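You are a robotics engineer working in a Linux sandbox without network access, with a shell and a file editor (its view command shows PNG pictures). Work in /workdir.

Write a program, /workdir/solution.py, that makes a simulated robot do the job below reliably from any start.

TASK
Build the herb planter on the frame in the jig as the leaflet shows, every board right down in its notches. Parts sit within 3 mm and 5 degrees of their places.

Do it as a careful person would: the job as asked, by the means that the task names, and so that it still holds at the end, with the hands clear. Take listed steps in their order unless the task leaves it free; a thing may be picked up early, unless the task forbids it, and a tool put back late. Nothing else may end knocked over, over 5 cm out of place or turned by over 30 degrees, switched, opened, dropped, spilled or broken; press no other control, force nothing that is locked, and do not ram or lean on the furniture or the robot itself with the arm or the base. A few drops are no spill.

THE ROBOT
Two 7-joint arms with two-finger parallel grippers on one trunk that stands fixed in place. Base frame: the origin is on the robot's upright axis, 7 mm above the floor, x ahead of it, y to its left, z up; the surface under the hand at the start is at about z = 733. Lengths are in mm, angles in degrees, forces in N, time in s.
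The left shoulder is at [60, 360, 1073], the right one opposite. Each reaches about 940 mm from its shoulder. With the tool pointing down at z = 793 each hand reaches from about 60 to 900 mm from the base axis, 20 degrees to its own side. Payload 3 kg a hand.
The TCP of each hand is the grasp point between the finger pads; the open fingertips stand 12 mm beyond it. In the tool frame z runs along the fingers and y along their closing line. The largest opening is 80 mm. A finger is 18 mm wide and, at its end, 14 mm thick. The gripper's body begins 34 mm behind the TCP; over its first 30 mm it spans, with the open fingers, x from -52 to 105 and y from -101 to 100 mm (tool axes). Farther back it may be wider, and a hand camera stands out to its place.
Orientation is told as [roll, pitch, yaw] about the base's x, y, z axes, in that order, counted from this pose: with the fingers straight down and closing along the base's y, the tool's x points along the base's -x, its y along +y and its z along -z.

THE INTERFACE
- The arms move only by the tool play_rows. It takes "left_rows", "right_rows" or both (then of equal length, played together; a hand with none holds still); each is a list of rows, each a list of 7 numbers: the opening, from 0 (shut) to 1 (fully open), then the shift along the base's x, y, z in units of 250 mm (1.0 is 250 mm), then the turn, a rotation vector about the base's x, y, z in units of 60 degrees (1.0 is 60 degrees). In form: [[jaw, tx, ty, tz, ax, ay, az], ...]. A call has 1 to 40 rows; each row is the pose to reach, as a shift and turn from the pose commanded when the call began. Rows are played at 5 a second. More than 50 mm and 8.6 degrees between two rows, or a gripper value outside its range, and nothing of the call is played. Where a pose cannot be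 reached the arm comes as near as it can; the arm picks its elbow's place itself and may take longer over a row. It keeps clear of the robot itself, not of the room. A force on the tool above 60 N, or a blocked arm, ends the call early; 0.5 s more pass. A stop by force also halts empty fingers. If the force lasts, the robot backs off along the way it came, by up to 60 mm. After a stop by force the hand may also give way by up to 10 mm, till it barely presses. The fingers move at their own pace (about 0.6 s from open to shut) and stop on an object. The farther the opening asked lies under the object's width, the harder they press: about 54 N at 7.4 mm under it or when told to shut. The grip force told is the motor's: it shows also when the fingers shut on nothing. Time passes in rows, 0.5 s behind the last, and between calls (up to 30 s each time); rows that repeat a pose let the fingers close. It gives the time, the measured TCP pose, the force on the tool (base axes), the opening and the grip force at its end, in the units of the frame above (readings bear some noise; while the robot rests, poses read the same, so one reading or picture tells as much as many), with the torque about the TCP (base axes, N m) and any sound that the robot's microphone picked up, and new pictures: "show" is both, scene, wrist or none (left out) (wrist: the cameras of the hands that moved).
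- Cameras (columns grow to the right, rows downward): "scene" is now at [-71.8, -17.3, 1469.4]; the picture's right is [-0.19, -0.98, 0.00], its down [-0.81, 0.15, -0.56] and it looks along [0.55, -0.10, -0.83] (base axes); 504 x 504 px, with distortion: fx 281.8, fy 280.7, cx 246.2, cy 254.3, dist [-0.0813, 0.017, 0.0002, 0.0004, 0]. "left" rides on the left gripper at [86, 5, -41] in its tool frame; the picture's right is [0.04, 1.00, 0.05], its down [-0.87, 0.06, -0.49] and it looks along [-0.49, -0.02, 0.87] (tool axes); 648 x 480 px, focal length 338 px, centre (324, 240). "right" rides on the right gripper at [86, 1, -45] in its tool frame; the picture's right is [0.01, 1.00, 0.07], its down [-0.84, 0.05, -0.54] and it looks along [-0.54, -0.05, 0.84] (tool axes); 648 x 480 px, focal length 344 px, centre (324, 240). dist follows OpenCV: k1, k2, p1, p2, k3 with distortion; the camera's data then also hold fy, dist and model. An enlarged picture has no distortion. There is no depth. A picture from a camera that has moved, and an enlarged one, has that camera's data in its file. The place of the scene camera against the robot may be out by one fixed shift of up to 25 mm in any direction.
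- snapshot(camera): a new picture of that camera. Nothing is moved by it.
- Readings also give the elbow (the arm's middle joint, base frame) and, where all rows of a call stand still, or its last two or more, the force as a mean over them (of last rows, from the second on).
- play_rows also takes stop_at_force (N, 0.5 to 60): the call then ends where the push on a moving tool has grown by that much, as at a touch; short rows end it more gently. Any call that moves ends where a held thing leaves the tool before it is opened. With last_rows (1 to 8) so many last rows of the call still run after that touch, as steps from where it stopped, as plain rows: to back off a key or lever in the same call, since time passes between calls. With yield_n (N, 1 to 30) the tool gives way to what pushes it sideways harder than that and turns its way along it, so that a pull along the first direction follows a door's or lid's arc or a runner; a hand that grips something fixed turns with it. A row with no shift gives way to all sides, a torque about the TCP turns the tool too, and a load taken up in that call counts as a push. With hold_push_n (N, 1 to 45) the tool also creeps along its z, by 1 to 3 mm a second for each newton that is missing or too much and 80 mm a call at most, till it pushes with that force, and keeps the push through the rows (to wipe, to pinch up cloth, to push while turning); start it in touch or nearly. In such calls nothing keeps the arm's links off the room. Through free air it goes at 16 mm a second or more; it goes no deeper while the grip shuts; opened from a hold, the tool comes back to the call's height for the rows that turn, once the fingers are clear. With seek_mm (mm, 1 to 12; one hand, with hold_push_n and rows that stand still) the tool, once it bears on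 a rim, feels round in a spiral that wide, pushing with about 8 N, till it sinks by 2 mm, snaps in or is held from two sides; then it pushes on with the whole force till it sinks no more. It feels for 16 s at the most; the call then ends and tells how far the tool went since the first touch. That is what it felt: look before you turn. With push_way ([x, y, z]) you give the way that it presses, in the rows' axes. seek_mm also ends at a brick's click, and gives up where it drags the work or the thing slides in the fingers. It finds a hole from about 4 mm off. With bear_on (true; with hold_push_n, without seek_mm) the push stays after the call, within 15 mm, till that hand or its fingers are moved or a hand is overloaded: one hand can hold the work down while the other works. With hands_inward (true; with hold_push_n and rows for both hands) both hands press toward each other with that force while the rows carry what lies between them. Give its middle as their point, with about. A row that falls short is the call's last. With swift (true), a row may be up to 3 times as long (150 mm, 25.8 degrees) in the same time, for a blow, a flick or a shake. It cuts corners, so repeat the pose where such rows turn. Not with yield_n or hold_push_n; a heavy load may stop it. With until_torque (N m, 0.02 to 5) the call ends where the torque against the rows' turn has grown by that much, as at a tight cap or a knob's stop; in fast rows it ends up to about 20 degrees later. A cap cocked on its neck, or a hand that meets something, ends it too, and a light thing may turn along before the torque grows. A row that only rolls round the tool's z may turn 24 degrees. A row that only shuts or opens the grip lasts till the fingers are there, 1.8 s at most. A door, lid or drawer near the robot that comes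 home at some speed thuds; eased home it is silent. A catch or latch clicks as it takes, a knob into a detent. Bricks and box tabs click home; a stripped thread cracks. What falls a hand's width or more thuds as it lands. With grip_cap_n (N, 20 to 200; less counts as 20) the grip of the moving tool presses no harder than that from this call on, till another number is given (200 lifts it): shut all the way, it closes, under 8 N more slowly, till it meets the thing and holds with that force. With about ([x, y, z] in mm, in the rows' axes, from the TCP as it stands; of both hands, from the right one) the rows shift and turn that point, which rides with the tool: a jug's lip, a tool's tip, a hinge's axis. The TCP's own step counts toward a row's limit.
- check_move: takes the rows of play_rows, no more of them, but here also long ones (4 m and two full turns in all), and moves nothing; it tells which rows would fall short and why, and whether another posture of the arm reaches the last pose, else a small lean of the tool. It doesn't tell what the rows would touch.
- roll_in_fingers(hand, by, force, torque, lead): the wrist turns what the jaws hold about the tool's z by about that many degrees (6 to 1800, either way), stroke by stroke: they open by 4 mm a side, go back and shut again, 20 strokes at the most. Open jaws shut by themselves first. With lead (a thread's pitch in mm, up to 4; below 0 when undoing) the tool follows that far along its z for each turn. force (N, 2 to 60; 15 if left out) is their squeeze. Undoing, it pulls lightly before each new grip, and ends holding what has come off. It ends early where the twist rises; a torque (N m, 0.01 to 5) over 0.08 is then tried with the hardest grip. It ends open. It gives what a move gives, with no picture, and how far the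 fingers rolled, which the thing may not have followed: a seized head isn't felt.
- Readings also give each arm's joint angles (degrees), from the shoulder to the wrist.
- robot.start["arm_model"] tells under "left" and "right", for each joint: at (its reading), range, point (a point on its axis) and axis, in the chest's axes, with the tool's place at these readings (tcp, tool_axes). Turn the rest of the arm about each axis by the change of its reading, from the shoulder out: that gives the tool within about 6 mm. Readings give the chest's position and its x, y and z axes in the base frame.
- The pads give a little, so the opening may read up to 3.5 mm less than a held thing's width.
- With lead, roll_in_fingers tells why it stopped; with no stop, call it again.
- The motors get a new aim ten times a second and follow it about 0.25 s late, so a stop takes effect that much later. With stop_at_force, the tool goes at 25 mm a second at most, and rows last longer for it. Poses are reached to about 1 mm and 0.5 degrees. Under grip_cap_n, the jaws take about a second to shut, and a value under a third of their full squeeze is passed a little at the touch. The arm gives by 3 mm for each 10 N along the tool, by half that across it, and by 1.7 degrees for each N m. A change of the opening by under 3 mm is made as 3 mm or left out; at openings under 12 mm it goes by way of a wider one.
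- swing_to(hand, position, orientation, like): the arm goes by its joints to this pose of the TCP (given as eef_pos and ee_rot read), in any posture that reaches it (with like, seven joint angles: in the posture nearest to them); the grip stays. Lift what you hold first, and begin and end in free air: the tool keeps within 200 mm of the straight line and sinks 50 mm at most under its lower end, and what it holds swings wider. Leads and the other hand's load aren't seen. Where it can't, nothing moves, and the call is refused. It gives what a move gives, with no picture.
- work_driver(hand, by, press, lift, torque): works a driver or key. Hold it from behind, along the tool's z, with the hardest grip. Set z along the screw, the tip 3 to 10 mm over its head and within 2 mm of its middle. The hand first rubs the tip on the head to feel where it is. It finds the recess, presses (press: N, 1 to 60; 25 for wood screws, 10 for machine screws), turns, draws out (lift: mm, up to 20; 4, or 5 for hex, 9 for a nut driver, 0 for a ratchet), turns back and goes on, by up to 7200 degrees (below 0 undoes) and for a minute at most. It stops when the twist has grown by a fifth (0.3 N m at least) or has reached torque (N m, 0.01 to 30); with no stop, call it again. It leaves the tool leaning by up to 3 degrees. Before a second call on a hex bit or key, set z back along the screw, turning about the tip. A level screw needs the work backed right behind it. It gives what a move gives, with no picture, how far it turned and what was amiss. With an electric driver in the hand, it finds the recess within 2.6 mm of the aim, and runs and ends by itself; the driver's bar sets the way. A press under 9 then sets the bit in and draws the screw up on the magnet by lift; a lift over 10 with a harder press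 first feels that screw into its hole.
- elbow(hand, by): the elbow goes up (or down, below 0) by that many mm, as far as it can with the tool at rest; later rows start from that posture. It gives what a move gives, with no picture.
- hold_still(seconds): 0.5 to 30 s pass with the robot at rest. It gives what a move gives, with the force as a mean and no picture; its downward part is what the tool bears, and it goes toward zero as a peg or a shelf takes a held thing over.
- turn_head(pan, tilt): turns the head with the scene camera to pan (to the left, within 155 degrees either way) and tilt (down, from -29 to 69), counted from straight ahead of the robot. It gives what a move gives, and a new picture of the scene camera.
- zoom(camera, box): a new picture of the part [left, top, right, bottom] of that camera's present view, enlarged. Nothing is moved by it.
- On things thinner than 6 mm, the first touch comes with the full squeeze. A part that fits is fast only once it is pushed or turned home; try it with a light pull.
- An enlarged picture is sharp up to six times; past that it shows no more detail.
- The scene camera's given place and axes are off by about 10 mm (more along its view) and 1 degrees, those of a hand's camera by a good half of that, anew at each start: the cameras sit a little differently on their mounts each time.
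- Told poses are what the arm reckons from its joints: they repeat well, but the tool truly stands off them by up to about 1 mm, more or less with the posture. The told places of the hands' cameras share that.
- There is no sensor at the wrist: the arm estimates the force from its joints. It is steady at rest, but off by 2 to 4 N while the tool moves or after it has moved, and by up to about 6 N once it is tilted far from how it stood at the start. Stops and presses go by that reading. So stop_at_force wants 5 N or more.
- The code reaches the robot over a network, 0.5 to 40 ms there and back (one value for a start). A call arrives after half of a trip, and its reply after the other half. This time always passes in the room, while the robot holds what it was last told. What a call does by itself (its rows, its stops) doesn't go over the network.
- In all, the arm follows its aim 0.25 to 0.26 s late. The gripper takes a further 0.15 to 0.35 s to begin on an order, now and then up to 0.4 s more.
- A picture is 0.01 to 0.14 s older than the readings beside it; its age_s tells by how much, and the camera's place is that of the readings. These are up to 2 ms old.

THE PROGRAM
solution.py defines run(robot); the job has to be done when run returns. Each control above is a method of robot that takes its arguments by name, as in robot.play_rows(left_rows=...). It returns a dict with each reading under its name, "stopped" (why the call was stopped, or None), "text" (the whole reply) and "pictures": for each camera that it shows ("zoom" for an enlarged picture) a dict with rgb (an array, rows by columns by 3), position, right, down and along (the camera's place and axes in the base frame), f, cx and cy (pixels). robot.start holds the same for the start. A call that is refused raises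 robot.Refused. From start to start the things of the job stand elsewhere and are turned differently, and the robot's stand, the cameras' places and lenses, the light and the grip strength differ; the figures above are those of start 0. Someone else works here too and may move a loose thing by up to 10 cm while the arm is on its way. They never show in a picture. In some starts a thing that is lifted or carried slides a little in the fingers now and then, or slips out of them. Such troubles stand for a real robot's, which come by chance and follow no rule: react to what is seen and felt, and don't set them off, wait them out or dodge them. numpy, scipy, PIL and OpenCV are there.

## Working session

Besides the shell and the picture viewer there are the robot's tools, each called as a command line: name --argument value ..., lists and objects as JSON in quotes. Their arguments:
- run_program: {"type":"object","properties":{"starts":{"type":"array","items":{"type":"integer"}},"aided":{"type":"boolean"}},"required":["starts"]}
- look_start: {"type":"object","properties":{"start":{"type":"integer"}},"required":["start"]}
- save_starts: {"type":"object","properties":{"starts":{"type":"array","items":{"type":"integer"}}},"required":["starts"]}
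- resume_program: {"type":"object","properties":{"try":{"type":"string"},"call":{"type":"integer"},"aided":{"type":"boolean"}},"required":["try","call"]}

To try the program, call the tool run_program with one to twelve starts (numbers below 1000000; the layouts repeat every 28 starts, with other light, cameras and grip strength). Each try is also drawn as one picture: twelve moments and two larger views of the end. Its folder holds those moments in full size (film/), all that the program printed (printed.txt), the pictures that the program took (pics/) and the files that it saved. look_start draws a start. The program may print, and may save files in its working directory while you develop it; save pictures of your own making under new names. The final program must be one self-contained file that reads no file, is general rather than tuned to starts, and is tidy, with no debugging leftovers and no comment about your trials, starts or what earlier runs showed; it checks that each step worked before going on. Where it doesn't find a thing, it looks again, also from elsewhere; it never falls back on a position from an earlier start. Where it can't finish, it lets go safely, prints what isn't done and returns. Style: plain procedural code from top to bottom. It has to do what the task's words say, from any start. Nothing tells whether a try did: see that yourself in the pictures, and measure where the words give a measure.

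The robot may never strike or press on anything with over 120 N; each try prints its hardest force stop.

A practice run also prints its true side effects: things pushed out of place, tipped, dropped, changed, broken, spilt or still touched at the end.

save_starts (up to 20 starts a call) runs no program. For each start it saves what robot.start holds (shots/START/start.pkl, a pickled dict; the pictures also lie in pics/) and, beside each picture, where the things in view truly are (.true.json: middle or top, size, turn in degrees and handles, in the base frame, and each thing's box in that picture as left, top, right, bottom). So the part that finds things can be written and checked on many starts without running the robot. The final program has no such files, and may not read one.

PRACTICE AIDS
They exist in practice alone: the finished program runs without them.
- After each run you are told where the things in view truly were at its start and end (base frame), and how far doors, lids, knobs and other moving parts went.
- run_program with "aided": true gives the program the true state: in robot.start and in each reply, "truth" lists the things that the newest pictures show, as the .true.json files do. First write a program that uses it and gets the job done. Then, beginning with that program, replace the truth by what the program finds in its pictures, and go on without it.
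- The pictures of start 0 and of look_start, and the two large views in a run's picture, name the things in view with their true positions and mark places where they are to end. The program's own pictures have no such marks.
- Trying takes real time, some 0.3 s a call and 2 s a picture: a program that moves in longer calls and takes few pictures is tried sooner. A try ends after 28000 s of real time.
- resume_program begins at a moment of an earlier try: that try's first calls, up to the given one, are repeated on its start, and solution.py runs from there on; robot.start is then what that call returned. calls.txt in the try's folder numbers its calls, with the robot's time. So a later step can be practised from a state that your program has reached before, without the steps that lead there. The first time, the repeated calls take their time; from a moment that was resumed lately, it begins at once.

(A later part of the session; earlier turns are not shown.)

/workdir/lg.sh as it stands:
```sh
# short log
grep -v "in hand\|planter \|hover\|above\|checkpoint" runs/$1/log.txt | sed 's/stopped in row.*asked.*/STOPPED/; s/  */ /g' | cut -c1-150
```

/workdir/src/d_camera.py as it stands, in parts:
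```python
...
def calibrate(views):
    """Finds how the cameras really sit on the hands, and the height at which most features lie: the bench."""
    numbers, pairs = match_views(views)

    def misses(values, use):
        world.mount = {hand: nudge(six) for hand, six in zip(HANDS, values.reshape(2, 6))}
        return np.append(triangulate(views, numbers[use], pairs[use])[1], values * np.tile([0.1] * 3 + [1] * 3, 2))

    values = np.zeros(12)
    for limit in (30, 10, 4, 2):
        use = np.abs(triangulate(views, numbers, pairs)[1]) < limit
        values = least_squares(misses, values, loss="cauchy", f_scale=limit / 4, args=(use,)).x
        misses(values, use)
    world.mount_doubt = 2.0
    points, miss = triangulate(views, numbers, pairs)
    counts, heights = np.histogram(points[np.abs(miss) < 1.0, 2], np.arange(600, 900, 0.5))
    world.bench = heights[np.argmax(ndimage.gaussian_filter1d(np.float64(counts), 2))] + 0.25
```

```bash
cd /workdir && cat runs/015_start0/log.txt | sed 's/np.float64//g; s/  */ /g' | cut -c1-260 | tail -n +16; echo;  bash lg.sh 015_start4 | grep -v "feel\|grip [0-9]\|SEATED" | head -70; grep SHORT runs/015_start4/log.txt | sed 's/np.float64//g; s/  */ /g'
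```

```text
 117 177.7 SET DOWN [ 354.4 -392.63 753.84]
 122 190.1 feel [ 0.6 0.43 3.16 -0.05 -0.07 0.2 ] [2.1, 1.9, -0.4] stopped in row 13 (right hand): the force on the tool passed its limit at 60 N (the readings are from after the stop); the commanded pose is now the measured one
 124 192.6 --- checkpoint 0 elbows [-143.1, 331.0, 1326.9] [158.0, -358.9, 1385.0]
 124 192.6 PICK right slat 2 [ 802.38 -470.94 740.18] grip [ 0. 0. 14.24] jaw 58.23 cost 4.14 True
 127 199.6 confirm slat [ 0.05 -0.45 -0. 0. 0. -0.03] 0.77 False
 129 203.0 feel [ 0.27 -0.4 0.28 -0.08 0.12 -0.05] [1.0, -1.1, -1.3] None
 130 204.8 grip 41.1 42.23 54.1 [1.0, -1.0, -1.1]
 132 208.4 STOP stopped in row 9 (right hand): the held thing left the tool; the commanded pose is now the measured one
 132 208.4 SETBACK the right hand was stopped: stopped in row 9 (right hand): the held thing left the tool; the commanded pose is now the measured one
 133 211.8 --- checkpoint 0 elbows [-143.1, 331.0, 1326.9] [-147.3, -364.0, 1325.8]
 133 211.8 END 0

 54 72.6 loose [3, 6, 6, 2, 2] [0.76 0.77 0.78]
 59 72.6 PICK left long 1 [910.27 308.44 754.14] grip [89.7 0. 64.08] jaw 54.0 cost 9.88 True
 62 91.5 confirm long [0.37 0.26 0. 0. 0. 0.04] 0.75 False
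 66 97.7 HAND OVER [569.72 7.52 944.92] [439.87 -10.86 948.25] 1.28
 73 106.9 seen by taker [ 0.03 -0.05 0.45 0.06 0.07 -0.17] 0.8
 80 117.0 SET DOWN [ 435.81 -439.16 781.62]
 89 125.9 SLIDE right cap [ 888.86 -242.08 777.79] [ 0.6 -0.24 -0.77] [-18.12 -67.61 0. ]
 92 130.6 confirm cap [-0.08 -0.23 -0. -0. 0. -0.03] 0.83 False
 95 137.7 slid [ 0.79 2.1 3.2 0.25 -0.21 0.32] [-0.5, 3.5, 11.0] None
 97 139.4 confirm cap [-0.55 -1.07 -0. -0. 0. -0.68] 0.54 False
 104 139.4 PICK right slat 2 [ 857.45 -384.61 755.11] grip [-11.09 -0. 14.18] jaw 48.57 cost 5.58 True
 107 146.0 confirm slat [-0.09 0.27 -0. -0. 0. -0.05] 0.77 False
 124 163.4 PICK right slat 2 [ 776.76 -500.53 755.11] grip [0. 0. 6.79] jaw 54.57 cost 2.29 True
 126 166.8 confirm slat [-0.08 0.08 -0. -0. 0. 0.02] 0.75 False
 144 184.9 PICK right slat 2 [ 858.64 -666.49 755.11] grip [-6.7 0. 20.03] jaw 54.57 cost 8.88 True
 147 189.4 confirm slat [ 0.45 0.46 -0. 0. 0. 0.11] 0.76 False
 164 207.3 PICK right long 2 [760.46 0.38 766.39] grip [-27.27 0. 16.08] jaw 23.5 cost 4.24 True
 169 216.0 confirm long [-0.12 0.04 0. 0. 0. 0. ] 0.76 False
 186 235.9 PICK right long 2 [ 598.1 -435.24 766.39] grip [-16.85 0. 19.87] jaw 23.5 cost 3.96 True
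 189 240.8 confirm long [ 0.26 0.09 0. -0. -0. -0.01] 0.79 False
 206 260.5 PICK right cap 2 [ 907.66 -230.22 755.11] grip [-61.33 0. 32.05] jaw 38.93 cost 7.64 True
 208 263.5 confirm cap [-1.75 -3.01 -0. 0. -0. -0.01] 0.43 True
 208 263.5 SETBACK things are not where they were
 256 320.8 loose [0, 4, 6, 2, 2] [0.75 0.75 0.76]
 258 320.8 PICK right cap 2 [ 917.53 -208.37 755.12] grip [-82.17 0. 39.63] jaw 38.93 cost 8.38 True
 261 334.0 confirm cap [ 0.38 -0.06 -0. -0. 0. 0. ] 0.75 False
 266 340.0 SET DOWN [ 360.28 -518.25 764.51]
 272 350.3 PICK right short 2 [ 644.36 -401.14 766.41] grip [-1.47 0. 14.34] jaw 29.5 cost 1.61 True
 274 354.0 confirm short [ 0.28 0.45 -0. 0. 0. -0. ] 0.75 False
 290 371.0 PICK right short 2 [ 485.66 -219.17 766.4 ] grip [-1.47 0. 14.34] jaw 29.5 cost 1.57 True
 293 376.1 confirm short [-0.06 0.37 0. 0. 0. 0.01] 0.83 False
 311 394.2 PICK right cap 2 [ 836.28 -236.4 755.11] grip [-22.18 -0. 14.18] jaw 44.93 cost 6.16 True
 313 398.2 confirm cap [ 0.18 -0.24 -0. -0.01 0. 0.06] 0.79 False
 318 404.3 SET DOWN [ 400.5 -615.45 770.02]
 327 416.6 PICK right long 2 [784.58 80.6 766.38] grip [-14.95 0. 9.72] jaw 23.5 cost 4.2 True
 330 423.0 confirm long [-0.34 0.45 0. 0. 0. -0.01] 0.78 False
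 346 442.1 PICK right long 2 [ 439.53 -419.79 766.42] grip [-24.17 -0. 7.54] jaw 29.5 cost 1.66 True
 349 445.6 confirm long [ 0.31 -0.07 0. 0. -0. -0.02] 0.81 False
 366 465.3 PICK right short 2 [768.16 41.32 766.39] grip [-1.47 0. 14.34] jaw 29.5 cost 2.68 True
 368 468.6 confirm short [0.05 0.03 0. 0. 0. 0.02] 0.78 False
 385 491.1 PICK right short 2 [ 611.31 -485.39 766.42] grip [-1.47 0. 14.34] jaw 29.5 cost 1.59 True
 387 493.2 confirm short [ 0.47 0.3 -0. 0. 0. -0.13] 0.74 False
 405 515.7 PICK left long 1 [756.4 136.14 754.14] grip [-32.79 0. -1.18] jaw 44.0 cost 4.5 True
 410 527.2 confirm long [ 0.94 0.73 0. -0. 0. 0.04] 0.76 False
 414 532.9 HAND OVER [428.78 7.14 944.54] [391.41 -10.86 948.25] 4.24
 422 546.0 seen by taker [-0.47 -0.53 0.46 0.05 -0.33 0.31] 0.79
 430 558.1 SET DOWN [ 451.56 -351.58 781.41]
 438 570.4 PICK right long 2 [ 440.1 -419.48 766.39] grip [-24.17 0. 7.54] jaw 29.5 cost 1.66 True
 440 572.4 confirm long [-1.09 -0.66 0. 0. -0. 0.11] 0.78 False
 457 591.8 PICK left long 1 [823.88 177.67 754.13] grip [-22.37 -0. 2.61] jaw 54.0 cost 3.83 True
 462 602.2 confirm long [0.74 0.42 0. 0. 0. 0.01] 0.71 False
 466 608.5 HAND OVER [439.87 7.14 944.54] [402.5 -10.86 948.25] 3.87
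 474 621.7 seen by taker [-0.55 -3.93 -0.17 -0.09 0.09 -2.88] 0.73
 482 634.1 SET DOWN [ 449.65 -362.51 780.88]
 483 637.9 SHORT [-20.45 148.11 40.57] [ 5.5 -18.81 40.81] [153.2, -5.4, -110.2, 142.7, 123.9, -33.4, -207.6] stretch 323.38 (array([-0.05, 20.76]), n
 483 637.9 SETBACK the right hand was stopped: out of reach
 484 637.9 SET DOWN [ 449.7 -362.49 780.74]
 485 638.7 SHORT [-19.9 142.19 108.56] [ 5.41 -18.75 39.5 ] [161.7, -4.3, -119.8, 142.6, 125.7, -32.6, -208.4] stretch 323.36 (array([-0.03, 20.89]), 
 485 638.7 Traceback (most recent call last):
 File "solution.py", line 1321, in fill
 if advance(seat):
 ~~~~~~~^^^^^^
 File "solution.py", line 1303, in advance
 return bring(plan, seat)
 File "solution.py", line 1272, in bring
 set_down(hand, next_hand)
 ~~~~~~~~^^^^^^^^^^^^^^^^^
 File "solution.py", line 1156, in set_down
 travel(hand, shift(z=55) @ tool)
 ~~~~~~^^^^^^^^^^^^^^^^^^^^^^^^^^
 483 637.9 SHORT [-20.45 148.11 40.57] [ 5.5 -18.81 40.81] [153.2, -5.4, -110.2, 142.7, 123.9, -33.4, -207.6] stretch 323.38 (array([-0.05, 20.76]), (54.81868158702224), (24.834132658136326)) 
 485 638.7 SHORT [-19.9 142.19 108.56] [ 5.41 -18.75 39.5 ] [161.7, -4.3, -119.8, 142.6, 125.7, -32.6, -208.4] stretch 323.36 (array([-0.03, 20.89]), (54.87716449949095), (24.794267051078435)) 
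```

View /workdir/runs/015_start18/film.png

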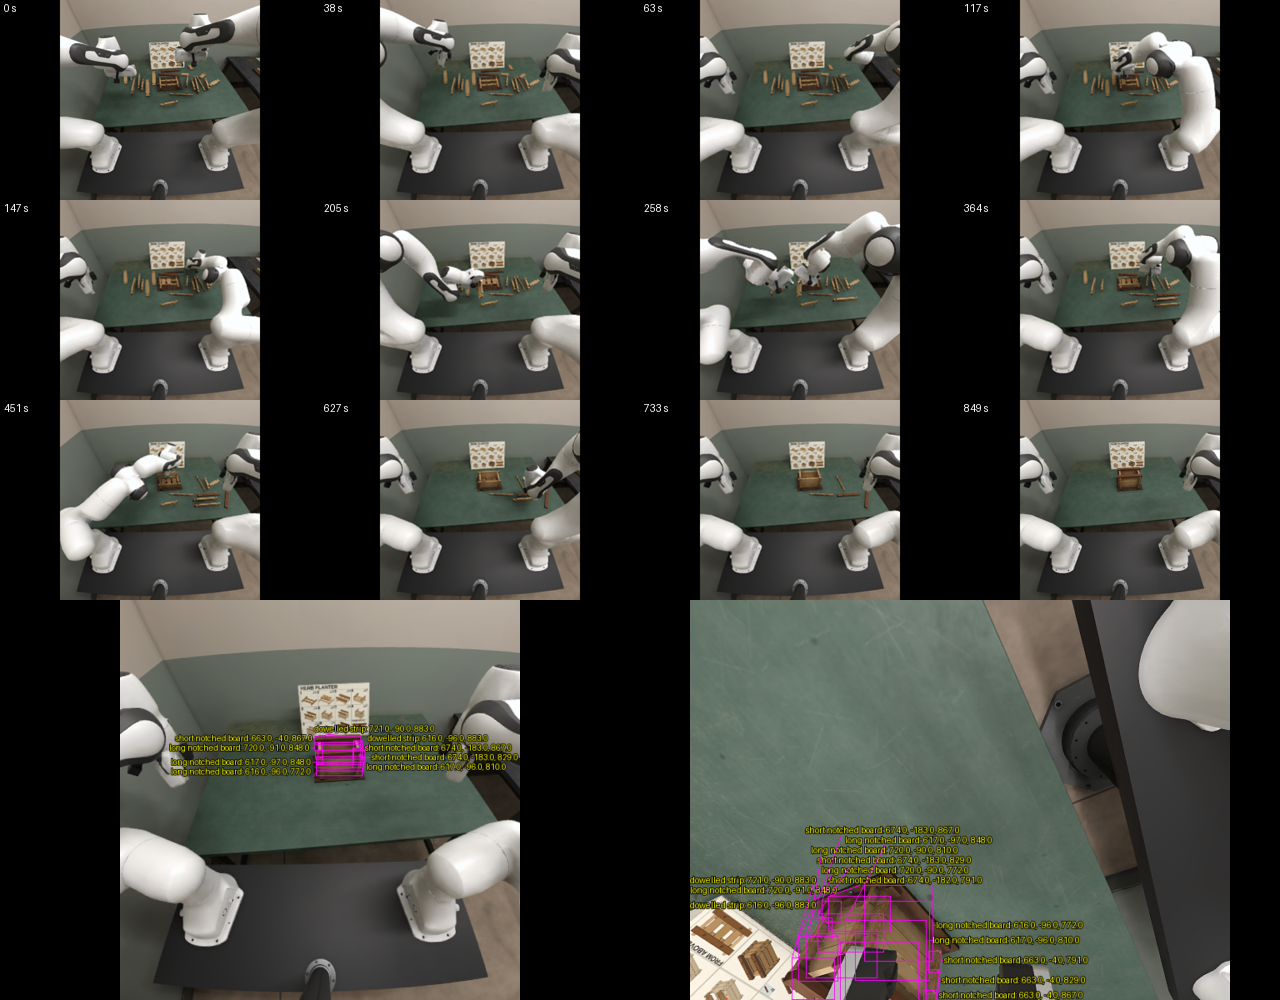

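```bash
cd /workdir && wc -l src/*.py && cat src/a_base.py src/b_arms.py src/c_shapes.py
```

```text
   83 src/a_base.py
  108 src/b_arms.py
  188 src/c_shapes.py
  123 src/d_camera.py
  145 src/e_fit.py
  140 src/f_find.py
   90 src/g_survey.py
  175 src/h_plan.py
  204 src/i_act.py
   96 src/j_job.py
   38 src/t_survey.py
   58 src/z_dev.py
 1448 total
"""Builds the herb planter: floor slats, six courses of notched boards, dowelled strips and cap rails.

Lengths are in mm and angles in degrees; a pose is a 4 x 4 matrix in the base frame.
"""
import functools
import itertools
from types import SimpleNamespace

import cv2
import numpy as np
from scipy import ndimage
from scipy.optimize import least_squares
from scipy.spatial.transform import Rotation

HANDS = ("right", "left")
SIDE = {"right": -1, "left": 1}
OTHER = {"right": "left", "left": "right"}
DOWN = np.diag([-1.0, 1.0, -1.0, 1.0])
KIT = {"slat": 3, "long": 6, "short": 6, "strip": 2, "cap": 2}
NAMES = {"slat": "floor slat", "long": "long board", "short": "short board", "strip": "dowelled strip", "cap": "cap rail"}
HAND_GAP = 10.0     # between the two hands as they pass a part
AWKWARD = 6.5       # the cost above which a grasp is not relied on

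# What is known of the robot and the bench; run() fills it in.
world = SimpleNamespace()


class Setback(Exception):
    """A step did not work; it takes a new look at the bench."""


class GiveUp(Exception):
    """The job cannot be finished."""


# ---------------------------------------------------------------- poses

def shift(x=0.0, y=0.0, z=0.0):
    pose = np.eye(4)
    pose[:3, 3] = x, y, z
    return pose


def turn(x=0.0, y=0.0, z=0.0):
    """A turn by the rotation vector (x, y, z)."""
    pose = np.eye(4)
    pose[:3, :3] = cv2.Rodrigues(np.radians([float(x), y, z]))[0]
    return pose


def nudge(six):
    return shift(*six[:3]) @ turn(*six[3:6])


def inverse(pose):
    return np.linalg.inv(pose)


def apply(pose, points):
    return np.asarray(points) @ pose[:3, :3].T + pose[:3, 3]


def heading(pose):
    return np.degrees(np.arctan2(pose[1, 0], pose[0, 0]))


def wrap(angle, period=360.0):
    return (angle + period / 2) % period - period / 2


def difference(goal, start):
    """The shift and the rotation vector, in base axes, that lead from start to goal."""
    spin = Rotation.from_matrix(goal[:3, :3] @ start[:3, :3].T).as_rotvec(degrees=True)
    return goal[:3, 3] - start[:3, 3], spin


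def apart(goal, start):
    return tuple(np.linalg.norm(v) for v in difference(goal, start))


def at_height(pose, z):
    return shift(z=z - pose[2, 3]) @ pose


# ---------------------------------------------------------------- arms

def shoulder(hand):
    return np.add(world.robot.start["chest position"], world.robot.start["arm_model"][hand]["point"][0])


def tool_pose(hand):
    pose = shift(*world.reply[hand + "_eef_pos"])
    pose[:3, :3] = Rotation.from_euler("xyz", world.reply[hand + "_ee_rot"], degrees=True).as_matrix()
    return pose @ DOWN


def opening(hand):
    return world.reply[hand + "_gripper_width"]


def stretch(hand, pose):
    """How far the wrist has to be from the shoulder for this tool pose."""
    arm = pose[:3, 3] - 207 * pose[:3, 2] - shoulder(hand)
    along = arm @ pose[:3, 2]
    return np.hypot(along, np.sqrt(arm @ arm - along ** 2) - 88)


def lean_and_twist(hand, pose):
    """Splits a tool pose into a lean from the vertical, the yaw at the wrist's mid-range, and the yaw beyond that."""
    x, y, z = pose[:3, 2]
    lean = np.array([y, -x, 0]) * np.degrees(np.arctan2(np.hypot(x, y), -z)) / max(np.hypot(x, y), 1e-9)
    out = pose[:3, 3] - 207 * pose[:3, 2] - shoulder(hand)
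    middle = np.degrees(np.arctan2(out[1], out[0])) - 45 * SIDE[hand]
    yaw = heading(turn(*-lean) @ pose @ DOWN)
    return apply(turn(z=-yaw), lean)[:2], middle, wrap(yaw - middle)


def in_reach(hand, pose):
    return 230 < stretch(hand, pose) < 714 and abs(lean_and_twist(hand, pose)[2]) < 156


def strain(hand, pose):
    """Near 0 for a comfortable pose, about 1 at the end of the arm's or the wrist's range."""
    return (stretch(hand, pose) / 708) ** 12 + (lean_and_twist(hand, pose)[2] / 148) ** 4


def waypoints(hand, start, goals, step=45.0, angle=8.0):
    """Poses along straight lines through the goals, turning the way that the wrist can follow."""
    poses = []
    for goal in goals:
        if goal is not goals[-1] and max(apart(goal, start)) < 1:
            continue
        ends = []
        for pose in (start, goal):
            lean, middle, twist = lean_and_twist(hand, pose)
            ends.append(np.array([*pose[:3, 3], *lean, middle + twist]))
        change = ends[1] - ends[0]
        count = int(max(np.linalg.norm(change[:3]) / step, np.linalg.norm(change[3:]) / angle)) + 1
        while True:
            steps = ends[0] + np.outer(np.arange(1, count + 1) / count, change)
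            leg = [shift(*v[:3]) @ turn(z=v[5]) @ turn(*v[3:5]) @ DOWN for v in steps]
            cosines = [(np.sum(a[:3, :3] * b[:3, :3]) - 1) / 2 for a, b in zip([start] + leg, leg)]
            if min(cosines) >= np.cos(np.radians(angle * 1.03)):
                break
            count += 1
        poses += leg
        start = goal
    return poses


def rows_for(hand, poses):
    steps = [difference(pose, world.aim[hand]) for pose in poses]
    return [[float(v) for v in (world.jaw[hand] / 80, *way / 250, *spin / 60)] for way, spin in steps]


def can_move(hand, *goals):
    poses = waypoints(hand, world.aim[hand], goals, step=250, angle=40)
    try:
        return "fall short" not in world.robot.check_move(**{hand + "_rows": rows_for(hand, poses)})["text"]
    except world.robot.Refused:
        return False


def play(hand, poses, **options):
    """Plays the poses as rows; tells whether the tool came to the last one unstopped."""
    size = 40 if options else 16
    for first in range(0, len(poses), size):
        batch = poses[first:first + size]
        world.reply = world.robot.play_rows(**{hand + "_rows": rows_for(hand, batch)}, **options)
        way, spin = difference(tool_pose(hand), batch[-1])
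        if world.reply["stopped"] or np.linalg.norm(way) > 8 or np.linalg.norm(spin) > 4:
            if not world.reply['stopped']: note('SHORT',way,spin,world.reply[hand+'_joint angles'],'stretch',stretch(hand,batch[-1]),lean_and_twist(hand,batch[-1]),world.reply['text'].split('time:')[0]) #DBG
            world.aim[hand] = tool_pose(hand)
            return False
        share = 0.3 if np.linalg.norm(way) < 1.3 and np.linalg.norm(spin) < 0.8 else 1.0
        world.aim[hand] = turn(*share * spin) @ batch[-1]
        world.aim[hand][:3, 3] = batch[-1][:3, 3] + share * way
        if len(poses) > 7 and not options and abs(world.reply[hand + "_joint angles"][2]) > 15:
            world.reply = world.robot.elbow(hand=hand, by=150)      # long moves let the elbow wander aside
    return True


def move(hand, *goals, step=45.0, settle=1, **options):
    poses = waypoints(hand, world.aim[hand], goals, step)
    return play(hand, poses + poses[-1:] * settle, **options)


def set_jaw(hand, width, **options):
    world.jaw[hand] = float(np.clip(width, 0, 80))
    return play(hand, [world.aim[hand]] * 2, **options)


# ---------------------------------------------------------------- boxes

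def boxes_from(*spans):
    """Boxes (x0, x1, y0, y1, z0, z1) as an n x 5 x 3 array of three axes, middle and half sizes."""
    spans = np.array(spans, float).reshape(-1, 3, 2)
    boxes = np.zeros((len(spans), 5, 3))
    boxes[:, :3] = np.eye(3)
    boxes[:, 3] = spans.mean(axis=2)
    boxes[:, 4] = np.abs(spans[..., 1] - spans[..., 0]) / 2
    return boxes


def placed(boxes, pose):
    moved = boxes.copy()
    moved[:, :4] = boxes[:, :4] @ pose[:3, :3].T
    moved[:, 3] += pose[:3, 3]
    return moved


def corners(boxes, margin=0.0):
    signs = np.array(list(itertools.product((-1, 1), repeat=3)))
    return boxes[:, None, 3] + (signs * (boxes[:, None, 4] + margin)) @ boxes[:, :3]


@functools.cache
def finger_boxes(width):
    steps = ((9, 0, 14, -7, 12), (10, 0, 18, -13, -7), (10, 0, 22, -20, -13), (11, 0, 27, -35, -20))
    return boxes_from(*[(-x, x, side * (width / 2 + inner), side * (width / 2 + outer), z0, z1)
                        for side in (-1, 1) for x, inner, outer, z0, z1 in steps])


@functools.cache
def hand_boxes(width):
    """Fingers, body, plug box, camera and wrist, in the tool frame."""
    body = boxes_from((-20, 20, -101, 101, -60, -35), (-32, 32, -103, 103, -105, -60), (-53, -30, -20, 20, -97, -48),
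                      (72, 107, -20, 20, -68, -31), (30, 75, -8, 8, -95, -55), (-50, 50, -88, 88, -150, -105),
                      (-60, 60, -60, 60, -290, -150))
    return np.concatenate([finger_boxes(width), body])


def gaps(boxes, others, limit=30.0):
    """For each box its distance to the nearest of the others, up to limit; below zero where they overlap."""
    result = np.full(len(boxes), float(limit))
    spans = [np.einsum("nk,nkj->nj", b[:, 4], np.abs(b[:, :3])) for b in (boxes, others)]
    offsets = np.abs(boxes[:, None, 3] - others[None, :, 3])
    mine, theirs = np.nonzero(np.all(offsets < spans[0][:, None] + spans[1][None] + limit, axis=2))
    if len(mine):
        a, b = boxes[mine], others[theirs]
        axes = np.concatenate([a[:, :3], b[:, :3], np.cross(a[:, :3, None], b[:, None, :3]).reshape(-1, 9, 3)], axis=1)
        length = np.linalg.norm(axes, axis=2)
        room = np.abs(axes @ (a[:, 3] - b[:, 3])[..., None])
        for box in (a, b):
            room -= np.abs(axes @ box[:, :3].transpose(0, 2, 1)) @ box[:, 4, :, None]
        room = np.where(length > 0.05, room[..., 0] / np.maximum(length, 0.05), -np.inf)
        np.minimum.at(result, mine, room.max(axis=1))
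    return result


def hidden(eye, points, boxes):
    """Which of the points the boxes hide from the eye."""
    middle = points.mean(axis=0)
    way = (middle - eye) / np.linalg.norm(middle - eye)
    aside = np.linalg.norm(np.cross(boxes[:, 3] - eye, way), axis=1) - np.linalg.norm(boxes[:, 4], axis=1)
    boxes = boxes[aside < np.linalg.norm(points - middle, axis=1).max()].astype(np.float32)
    origin = boxes[:, :3] @ (np.float32(eye) - boxes[:, 3])[..., None]
    rate = 1 / (boxes[:, :3] @ np.float32(points - eye).T + np.float32(1e-9))
    centre, half = -origin * rate, (boxes[:, 4, :, None] - np.float32(0.1)) * np.abs(rate)
    enter, leave = (centre - half).max(axis=1), (centre + half).min(axis=1)
    return np.any((enter < leave) & (enter < 1) & (leave > 0), axis=0)


# ---------------------------------------------------------------- shapes of the kit

THICK, NOTCH, CHAMFER, COURSE = 14.0, 15.2, 1.5, 20.0
END_X, WALL_Y = 95.0, 55.0      # the planter's end and side walls, from its middle


def prism_edges(profile, y0, y1):
    near, far = (np.array([(x, y, z) for x, z in profile], float) for y in (y0, y1))
    return [*zip(near, np.roll(near, 1, axis=0)), *zip(far, np.roll(far, 1, axis=0)), *zip(near, far)]


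def block(x0, x1, y0, y1, z0, z1):
    return [(x0, x1, y0, y1, z0, z1)], prism_edges([(x0, z0), (x1, z0), (x1, z1), (x0, z1)], y0, y1)


def hole(x, z, radius=4.45):
    points = [(x + radius * np.cos(angle), radius * np.sin(angle), z) for angle in np.radians(range(0, 361, 30))]
    return [], list(zip(points, points[1:]))


def rim(length, notch_at, edge, floor):
    cut = np.sign(floor - edge) * CHAMFER
    notch = [(-NOTCH / 2 - CHAMFER, edge), (-NOTCH / 2, edge + cut), (-NOTCH / 2, floor)] if cut else []
    notch += [(-x, z) for x, z in notch[::-1]]
    return [(-length / 2, edge), *((at + x, z) for at in (-notch_at, notch_at) for x, z in notch), (length / 2, edge)]


def notched(length, notch_at, low, low_floor, top_floor, top):
    """A board along x, from its underside, the floors of its lower and upper notches, and its top."""
    inner, outer, faces = notch_at - NOTCH / 2, notch_at + NOTCH / 2, (-THICK / 2, THICK / 2)
    spans = [(-length / 2, length / 2, *faces, low_floor, top_floor), (-inner, inner, *faces, low, top),
             (outer, length / 2, *faces, low, top), (-length / 2, -outer, *faces, low, top)]
    profile = rim(length, notch_at, top, top_floor) + rim(length, notch_at, low, low_floor)[::-1]
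    return spans, prism_edges(profile, *faces)


def make_shape(pieces, size, scale):
    """Boxes, edges and measuring points along the edges, from pieces given as (spans, edges)."""
    edges = np.array([edge for _, lines in pieces for edge in lines]) * scale
    lengths = np.linalg.norm(edges[:, 1] - edges[:, 0], axis=1)
    counts = np.where(lengths < 2, 0, np.ceil(lengths / (3.5 + lengths / 40))).astype(int)
    owner = np.repeat(np.arange(len(edges)), counts)
    along = np.concatenate([(np.arange(count) + 1) / (count + 1) for count in counts])[:, None]
    return SimpleNamespace(boxes=boxes_from(*[np.multiply(span, scale) for spans, _ in pieces for span in spans]),
                           edges=edges, owner=owner, points=edges[owner, 0] * (1 - along) + edges[owner, 1] * along,
                           half=np.array(size) * scale / 2)


def set_scale(scale):
    """Makes the shapes at this size. Parts have their origin in their middle, jig and frame on the bench."""
    strip = [notched(240, END_X, -9.5, 0, 9.5, 9.5)]
    cap = [block(-120, 120, -15, 15, -7.9, 7.9)]
    jig = [block(-134.8, 134.8, -105, 105, 0, 8.5)]
    frame = []
    spans, edges = notched(160, WALL_Y, 8.7, 8.7, 18.6, 28.2)
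    for a in (-1, 1):
        strip.append(([(a * 51, a * 59, -4, 4, 9.5, 24.7)], []))
        cap += [hole(a * 55, -7.9), hole(a * 55, 7.9)]
        jig += [block(a * 103, a * 120, -30, 30, 8.5, 20.1), ([(a * 121, a * 132, -5, 5, 8.5, 13)], [])]
        frame += [([(y0 + a * END_X, y1 + a * END_X, x0, x1, z0, z1) for x0, x1, y0, y1, z0, z1 in spans],
                   np.array(edges)[..., [1, 0, 2]] + [a * END_X, 0, 0]), block(-88, 88, a * 25.1, a * 40.9, 8.7, 20.5)]
        for b in (-1, 1):
            jig.append(block(a * 80.2, a * 109.8, b * 81, b * 98, 8.5, 20.1))
            frame += [block(a * x0, a * x1, b * 25.1, b * 40.9, 20.5, 26.5) for x0, x1 in ((21.2, 38.8), (81.2, 88))]
    kinds = {"slat": ([block(-46, 46, -19.9, 19.9, -7.8, 7.8)], (92, 40, 16)),
             "long": ([notched(240, END_X, -19.6, -9.9, 9.9, 19.6)], (240, THICK, 39.4)),
             "short": ([notched(160, WALL_Y, -19.6, -9.9, 9.9, 19.6)], (160, THICK, 39.4)),
             "strip": (strip, (240, THICK, 19.4)), "cap": (cap, (240, 30, 16)),
             "jig": (jig, (270, 210, 0)), "frame": (frame, (204, 160, 0))}
    world.scale = scale
    world.shapes.update({kind: make_shape(pieces, size, scale) for kind, (pieces, size) in kinds.items()})


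def thing(kind, pose):
    return SimpleNamespace(kind=kind, pose=pose, score=0.0, evidence=0.0)


def half(item):
    return world.shapes[item.kind].half


def solid(*items):
    return np.concatenate([np.zeros((0, 5, 3)), *(placed(world.shapes[i.kind].boxes, i.pose) for i in items)])


def joined(items, origin):
    """One shape made of the items, in the frame of origin."""
    items = [thing(item.kind, inverse(origin) @ item.pose) for item in items]
    shape = make_shape([([], apply(item.pose, world.shapes[item.kind].edges)) for item in items], (0, 0, 0), 1.0)
    shape.boxes = solid(*items)
    return shape


def up_axis(item):
    return int(np.argmax(np.abs(item.pose[2, :3])))


def level_pose(item):
    """The item's pose, rolled about its length until z points up."""
    return max((item.pose @ turn(x=roll) for roll in (0, 90, 180, 270)), key=lambda pose: pose[2, 2])


def symmetries(kind):
    turns = [np.eye(4), turn(z=180)]
    return turns if kind == "strip" else turns + [turn(x=180), turn(y=180)]


def right_way_up(item):
    return up_axis(item) == 2 and (item.kind != "strip" or item.pose[2, 2] > 0)


def on_bench(kind, x, y, yaw, roll=0.0):
    item = thing(kind, shift(x, y) @ turn(z=yaw) @ turn(x=roll))
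    item.pose[2, 3] = world.bench + half(item)[up_axis(item)]
    return item
```

```bash
cd /workdir && cat src/d_camera.py src/e_fit.py
```

```text
# ---------------------------------------------------------------- hand cameras

def told_camera(picture):
    told = np.eye(4)
    told[:3] = np.column_stack([picture[key] for key in ("right", "down", "along", "position")])
    return told


def make_view(hand, picture):
    """A hand camera's picture with all that is needed to measure in it."""
    told, rgb = told_camera(picture), np.asarray(picture["rgb"], np.uint8)
    return SimpleNamespace(hand=hand, rgb=rgb, smooth=cv2.GaussianBlur(np.float32(rgb), (0, 0), 0.8), told=told,
                           focal=picture["f"], centre=np.array([picture["cx"], picture["cy"]]) - 0.5,
                           tool=told @ inverse(world.bracket[hand]), jaw=opening(hand))


def snap(hand):
    return make_view(hand, world.robot.snapshot(camera=hand)["pictures"][hand])


def camera(view):
    return view.told @ world.mount[view.hand]


def project(view, points):
    """Pixels and depths of base-frame points."""
    local = apply(inverse(camera(view)), points)
    return local[..., :2] / np.maximum(local[..., 2:], 1.0) * view.focal + view.centre, local[..., 2]


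def rays(view, pixels):
    """Unit rays through the pixels, in the camera's axes."""
    local = np.column_stack([(pixels - view.centre) / view.focal, np.ones(len(pixels))])
    return local / np.linalg.norm(local, axis=1, keepdims=True)


def sample(image, pixels, outside=0.0):
    pixels = np.clip(pixels, -9999, 9999).astype(np.float32)
    flat = pixels.ndim == 2
    values = cv2.remap(image, pixels[None] if flat else pixels, None, cv2.INTER_LINEAR, borderValue=(outside,) * 4)
    return values[0] if flat else values


def silhouette(view, boxes, margin=0.0):
    mask = np.zeros(view.rgb.shape[:2], np.uint8)
    pixels, depth = project(view, corners(boxes, margin))
    for outline in pixels[depth.min(axis=1) > 5]:
        cv2.fillConvexPoly(mask, cv2.convexHull(np.clip(outline, -9999, 9999).round().astype(np.int32)), 1)
    return mask > 0


def finger_mask(view):
    return silhouette(view, placed(finger_boxes(view.jaw), view.tool), world.mount_doubt)


def redness(view):
    return np.log((view.smooth[..., 0] + 4) / (view.smooth[..., 1] + 4))


def woodness(view):
    """Redness against the grey of the fingers: above zero on wood, below on the green bench."""
    return redness(view) - world.grey[view.hand]


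def balance_colours(views):
    for hand in {view.hand for view in views}:
        greys = []
        for view in (v for v in views if v.hand == hand):
            mask = silhouette(view, placed(finger_boxes(view.jaw), view.tool))
            blue = view.rgb[..., 2][mask]
            greys.append(np.median(redness(view)[mask][blue >= np.percentile(blue, 75)]))
        world.grey[hand] = np.median(greys)


def match_views(views):
    """Matches of features between the views, as view numbers and rays, each n x 2."""
    finder = cv2.SIFT_create(1500, contrastThreshold=0.008)
    found = []
    for view in views:
        grey = cv2.cvtColor(view.rgb, cv2.COLOR_RGB2GRAY)
        keys, codes = finder.detectAndCompute(grey, np.uint8(~finger_mask(view)))
        found.append((rays(view, np.array([key.pt for key in keys]).reshape(-1, 2) - 0.25), codes))
    numbers, pairs = [], []
    for a, b in itertools.combinations(range(len(views)), 2):
        if apart(views[a].told, views[b].told)[0] < 380 and min(len(found[a][0]), len(found[b][0])) > 2:
            for best, second in cv2.BFMatcher().knnMatch(found[a][1], found[b][1], k=2):
                if best.distance < 0.75 * second.distance:
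                    numbers.append((a, b))
                    pairs.append((found[a][0][best.queryIdx], found[b][0][best.trainIdx]))
    return np.array(numbers), np.array(pairs)


def triangulate(views, numbers, pairs):
    """Where matched rays meet, and by how many pixels they miss each other."""
    cameras = np.array([camera(view) for view in views])[numbers]
    ways = np.einsum("nkij,nkj->nki", cameras[:, :, :3, :3], pairs)
    base = cameras[:, 1, :3, 3] - cameras[:, 0, :3, 3]
    normal = np.cross(ways[:, 0], ways[:, 1])
    reach = np.sum(np.cross(base, ways[:, 1]) * normal, axis=1) / np.sum(normal ** 2, axis=1)
    lever = np.linalg.norm(np.cross(base[:, None], ways), axis=(1, 2))
    miss = np.sum(base * normal, axis=1) / lever * views[0].focal
    return cameras[:, 0, :3, 3] + reach[:, None] * ways[:, 0], miss


def calibrate(views):
    """Finds how the cameras really sit on the hands, and the height at which most features lie: the bench."""
    numbers, pairs = match_views(views)

    def misses(values, use):
        world.mount = {hand: nudge(six) for hand, six in zip(HANDS, values.reshape(2, 6))}
        return np.append(triangulate(views, numbers[use], pairs[use])[1], values * np.tile([0.1] * 3 + [1] * 3, 2))

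    values = np.zeros(12)
    for limit in (30, 10, 4, 2):
        use = np.abs(triangulate(views, numbers, pairs)[1]) < limit
        values = least_squares(misses, values, loss="cauchy", f_scale=limit / 4, args=(use,)).x
        misses(values, use)
    world.mount_doubt = 2.0
    points, miss = triangulate(views, numbers, pairs)
    counts, heights = np.histogram(points[np.abs(miss) < 1.0, 2], np.arange(600, 900, 0.5))
    world.bench = heights[np.argmax(ndimage.gaussian_filter1d(np.float64(counts), 2))] + 0.25


# ---------------------------------------------------------------- fitting shapes to edges in the pictures

def visible_edges(view, item, blockers):
    """The item's measuring points that show clearly in the view: places, pixels and edge normals."""
    shape = world.shapes[item.kind]
    points = apply(item.pose, shape.points)
    pixels, depth = project(view, points)
    use = np.flatnonzero((depth > 15) & np.all((pixels > 6) & (pixels < np.array(view.rgb.shape[1::-1]) - 7), axis=1))
    if len(use) and item.kind != "fingertips":
        fingers = placed(finger_boxes(view.jaw), view.tool)
        fingers[:, 4] += 1.5
        use = use[~hidden(camera(view)[:3, 3], points[use], np.concatenate([solid(item), blockers, fingers]))]
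    points, pixels, owner = points[use], pixels[use], shape.owner[use]
    ways = (shape.edges[owner, 1] - shape.edges[owner, 0]) @ item.pose[:3, :3].T
    ways = project(view, points + ways / np.linalg.norm(ways, axis=1, keepdims=True))[0] - pixels
    sizes = np.linalg.norm(ways, axis=1, keepdims=True) + 1e-9
    normals = ways[:, ::-1] * [1, -1] / sizes

    # Edges that run close beside each other blur into one.
    shown = np.unique(owner)
    ends = project(view, apply(item.pose, shape.edges[shown]))[0]
    lines, offsets = ends[:, 1] - ends[:, 0], pixels[:, None] - ends[None, :, 0]
    along = np.clip(np.sum(offsets * lines, axis=2) / (np.sum(lines ** 2, axis=1) + 1e-9), 0, 1)
    near = np.linalg.norm(offsets - along[..., None] * lines, axis=2) < 3.0
    parallel = np.abs(normals @ lines.T) < 0.35 * np.linalg.norm(lines, axis=1)
    clear = ~np.any(near & parallel & (owner[:, None] != shown), axis=1) & (sizes[:, 0] * depth[use] > 0.25 * view.focal)
    return points[clear], pixels[clear], normals[clear]


def edge_strength(view, pixels, normals, reach):
    """How strongly the colour changes along each normal, at every half pixel within reach."""
    grid = pixels[:, None] + np.arange(-reach - 0.5, reach + 0.6, 0.5)[:, None] * normals[:, None]
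    beside = normals[:, None, ::-1] * [1, -1]
    profile = sum(cv2.remap(view.smooth, np.float32(grid + side * beside), None, cv2.INTER_LINEAR,
                            borderMode=cv2.BORDER_REPLICATE) for side in (-1.5, 0, 1.5)) / 3
    return np.linalg.norm(profile[:, 2:] - profile[:, :-2], axis=2) / (2.0 + 0.03 * profile[:, 1:-1].mean(axis=2))


def find_edges(view, pixels, normals, reach):
    """How many pixels along each normal the picture has an edge, and how sure (0 to 1) that edge is."""
    steps = np.arange(-reach, reach + 0.1, 0.5)
    strength = edge_strength(view, pixels, normals, reach + 0.5)
    before, peak, after = strength[:, :-2], strength[:, 1:-1], strength[:, 2:]
    strength = peak * ((peak >= before) & (peak > after))
    best = np.arange(len(pixels)), np.argmax(np.tanh(strength / 3) * np.exp(-(steps / reach) ** 2), axis=1)
    fine = 0.25 * (before[best] - after[best]) / np.minimum(before[best] + after[best] - 2 * peak[best], -1e-6)
    return steps[best[1]] + np.clip(fine, -0.25, 0.25), np.clip(strength[best] - 0.5, 0, 1)


def pulls(view, points, pixels, normals):
    """How many pixels each point moves along its normal, per mm along the base's axes."""
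    depth = project(view, points)[1][:, None]
    pull = np.column_stack([normals * view.focal, -np.sum(normals * (pixels - view.centre), axis=1)]) / depth
    return pull @ camera(view)[:3, :3].T


def edge_terms(view, item, blockers, reach):
    """Points, their pulls, their distances to the picture's edges, and weights; or None."""
    points, pixels, normals = visible_edges(view, item, blockers)
    if len(points) < 4:
        return None
    misses, sure = find_edges(view, pixels, normals, reach)
    return points, pulls(view, points, pixels, normals), misses, sure / (1 + (misses / (0.3 * reach)) ** 2)


def pose_rates(pose, points, pull):
    """Pixel motion per mm and per degree of a nudge in the pose's own axes."""
    return np.hstack([pull @ pose[:3, :3], np.radians(np.cross(points - pose[:3, 3], pull)) @ pose[:3, :3]])


def search(item, views, blockers, span):
    """Moves the item, within the span along and about its own axes, to where most of its edges show."""
    trials = np.array(list(itertools.product(*(np.linspace(-s, s, 15) if s else [0] for s in span))), np.float32)
    votes = -1e-3 * np.linalg.norm(trials, axis=1)
    for view in views:
        points, pixels, normals = visible_edges(view, item, blockers)
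        if len(points) >= 4:
            offsets = 2 * np.float32(pose_rates(item.pose, points, pulls(view, points, pixels, normals))) @ trials.T
            reach = int(offsets.max() / 2) + 1
            strength = np.tanh(edge_strength(view, pixels, normals, reach) / 3)
            strength = ndimage.maximum_filter1d(strength, int(np.median(offsets.max(axis=1)) / 14) | 1)
            votes += np.take_along_axis(strength, (offsets + 2 * reach + 0.5).astype(int), axis=1).sum(axis=0)
    item.pose = item.pose @ nudge(trials[np.argmax(votes)])
    return item


def fit(item, views, blockers, doubt, reaches=(4, 3, 3)):
    """Moves the item onto its edges in the views; doubt is how far its pose may be off, in its own axes."""
    prior = item.pose
    stiffness = np.diag(1 / np.square(doubt))
    for reach in reaches:
        normal, drive = stiffness.copy(), stiffness @ np.concatenate(difference(inverse(item.pose) @ prior, np.eye(4)))
        matched, total = 0.0, 10.0
        for terms in filter(None, (edge_terms(view, item, blockers, reach) for view in views)):
            points, pull, misses, weights = terms
            rates = pose_rates(item.pose, points, pull)
            normal += (rates.T * weights) @ rates
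            drive += (rates.T * weights) @ misses
            matched, total = matched + weights.sum(), total + len(weights)
        item.pose = item.pose @ nudge(np.linalg.solve(normal, drive))
        item.score, item.evidence = matched / total, matched - 0.45 * total
    return item


def adjust(views, items):
    """Fits the cameras' mounts, the kit's size, the bench's height and the things on it, all together."""
    marks = [[(9, 42, 9.55), (9, 52, 9.55)], [(8, 49.85, -4), (8, 49.85, 8)]]     # a tip's edge and its pad's border
    world.shapes["fingertips"] = make_shape([([], np.multiply(marks, (1, side, 1))) for side in (-1, 1)], (0, 0, 0), 1.0)
    first_item, first_view = 14, 14 + 3 * len(items)
    doubt = np.array([5.0] * first_view + [0.3, 0.3, 0.3, 0.05, 0.05, 0.05] * len(views))
    total = np.zeros(len(doubt))
    for reach in (5, 3, 3, 2):
        normal, drive = np.diag(1 / doubt ** 2), -total / doubt ** 2

        def add(columns, rates, misses, weights):
            normal[np.ix_(columns, columns)] += (rates.T * weights) @ rates
            drive[columns] += (rates.T * weights) @ misses

        others = [solid(*(other for other in items if other is not item)) for item in items]
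        for v, view in enumerate(views):
            mount = 6 * HANDS.index(view.hand) + np.arange(6)
            if terms := edge_terms(view, thing("fingertips", view.tool), solid(), reach + 1):
                add(mount, -pose_rates(camera(view), *terms[:2]), *terms[2:])
            for i, item in enumerate(items):
                if terms := edge_terms(view, item, others[i], reach):
                    points, pull = terms[:2]
                    foot = shift(*item.pose[:2, 3], world.bench)
                    moved = -pose_rates(camera(view), points, pull)
                    rates = np.column_stack([moved, np.sum(pull * (points - foot[:3, 3]), axis=1), pull[:, 2],
                                             pose_rates(foot, points, pull)[:, [0, 1, 5]], moved])
                    add(np.r_[mount, 12, 13, first_item + 3 * i + np.arange(3), first_view + 6 * v + np.arange(6)],
                        rates, *terms[2:])
        step = np.linalg.solve(normal, drive)
        total += step
        for hand, six in zip(HANDS, step[:12].reshape(2, 6)):
            world.mount[hand] = world.mount[hand] @ nudge(six)
        set_scale(world.scale * (1 + step[12]))
        world.bench += step[13]
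        for item, (x, y, yaw) in zip(items, step[first_item:first_view].reshape(-1, 3)):
            place = *(item.pose[:2, 3] + (x, y)), world.bench + half(item)[up_axis(item)]
            item.pose = turn(z=yaw) @ item.pose
            item.pose[:3, 3] = place
        for view, six in zip(views, step[first_view:].reshape(-1, 6)):
            view.told, view.tool = view.told @ nudge(six), view.told @ nudge(six) @ inverse(view.told) @ view.tool
```

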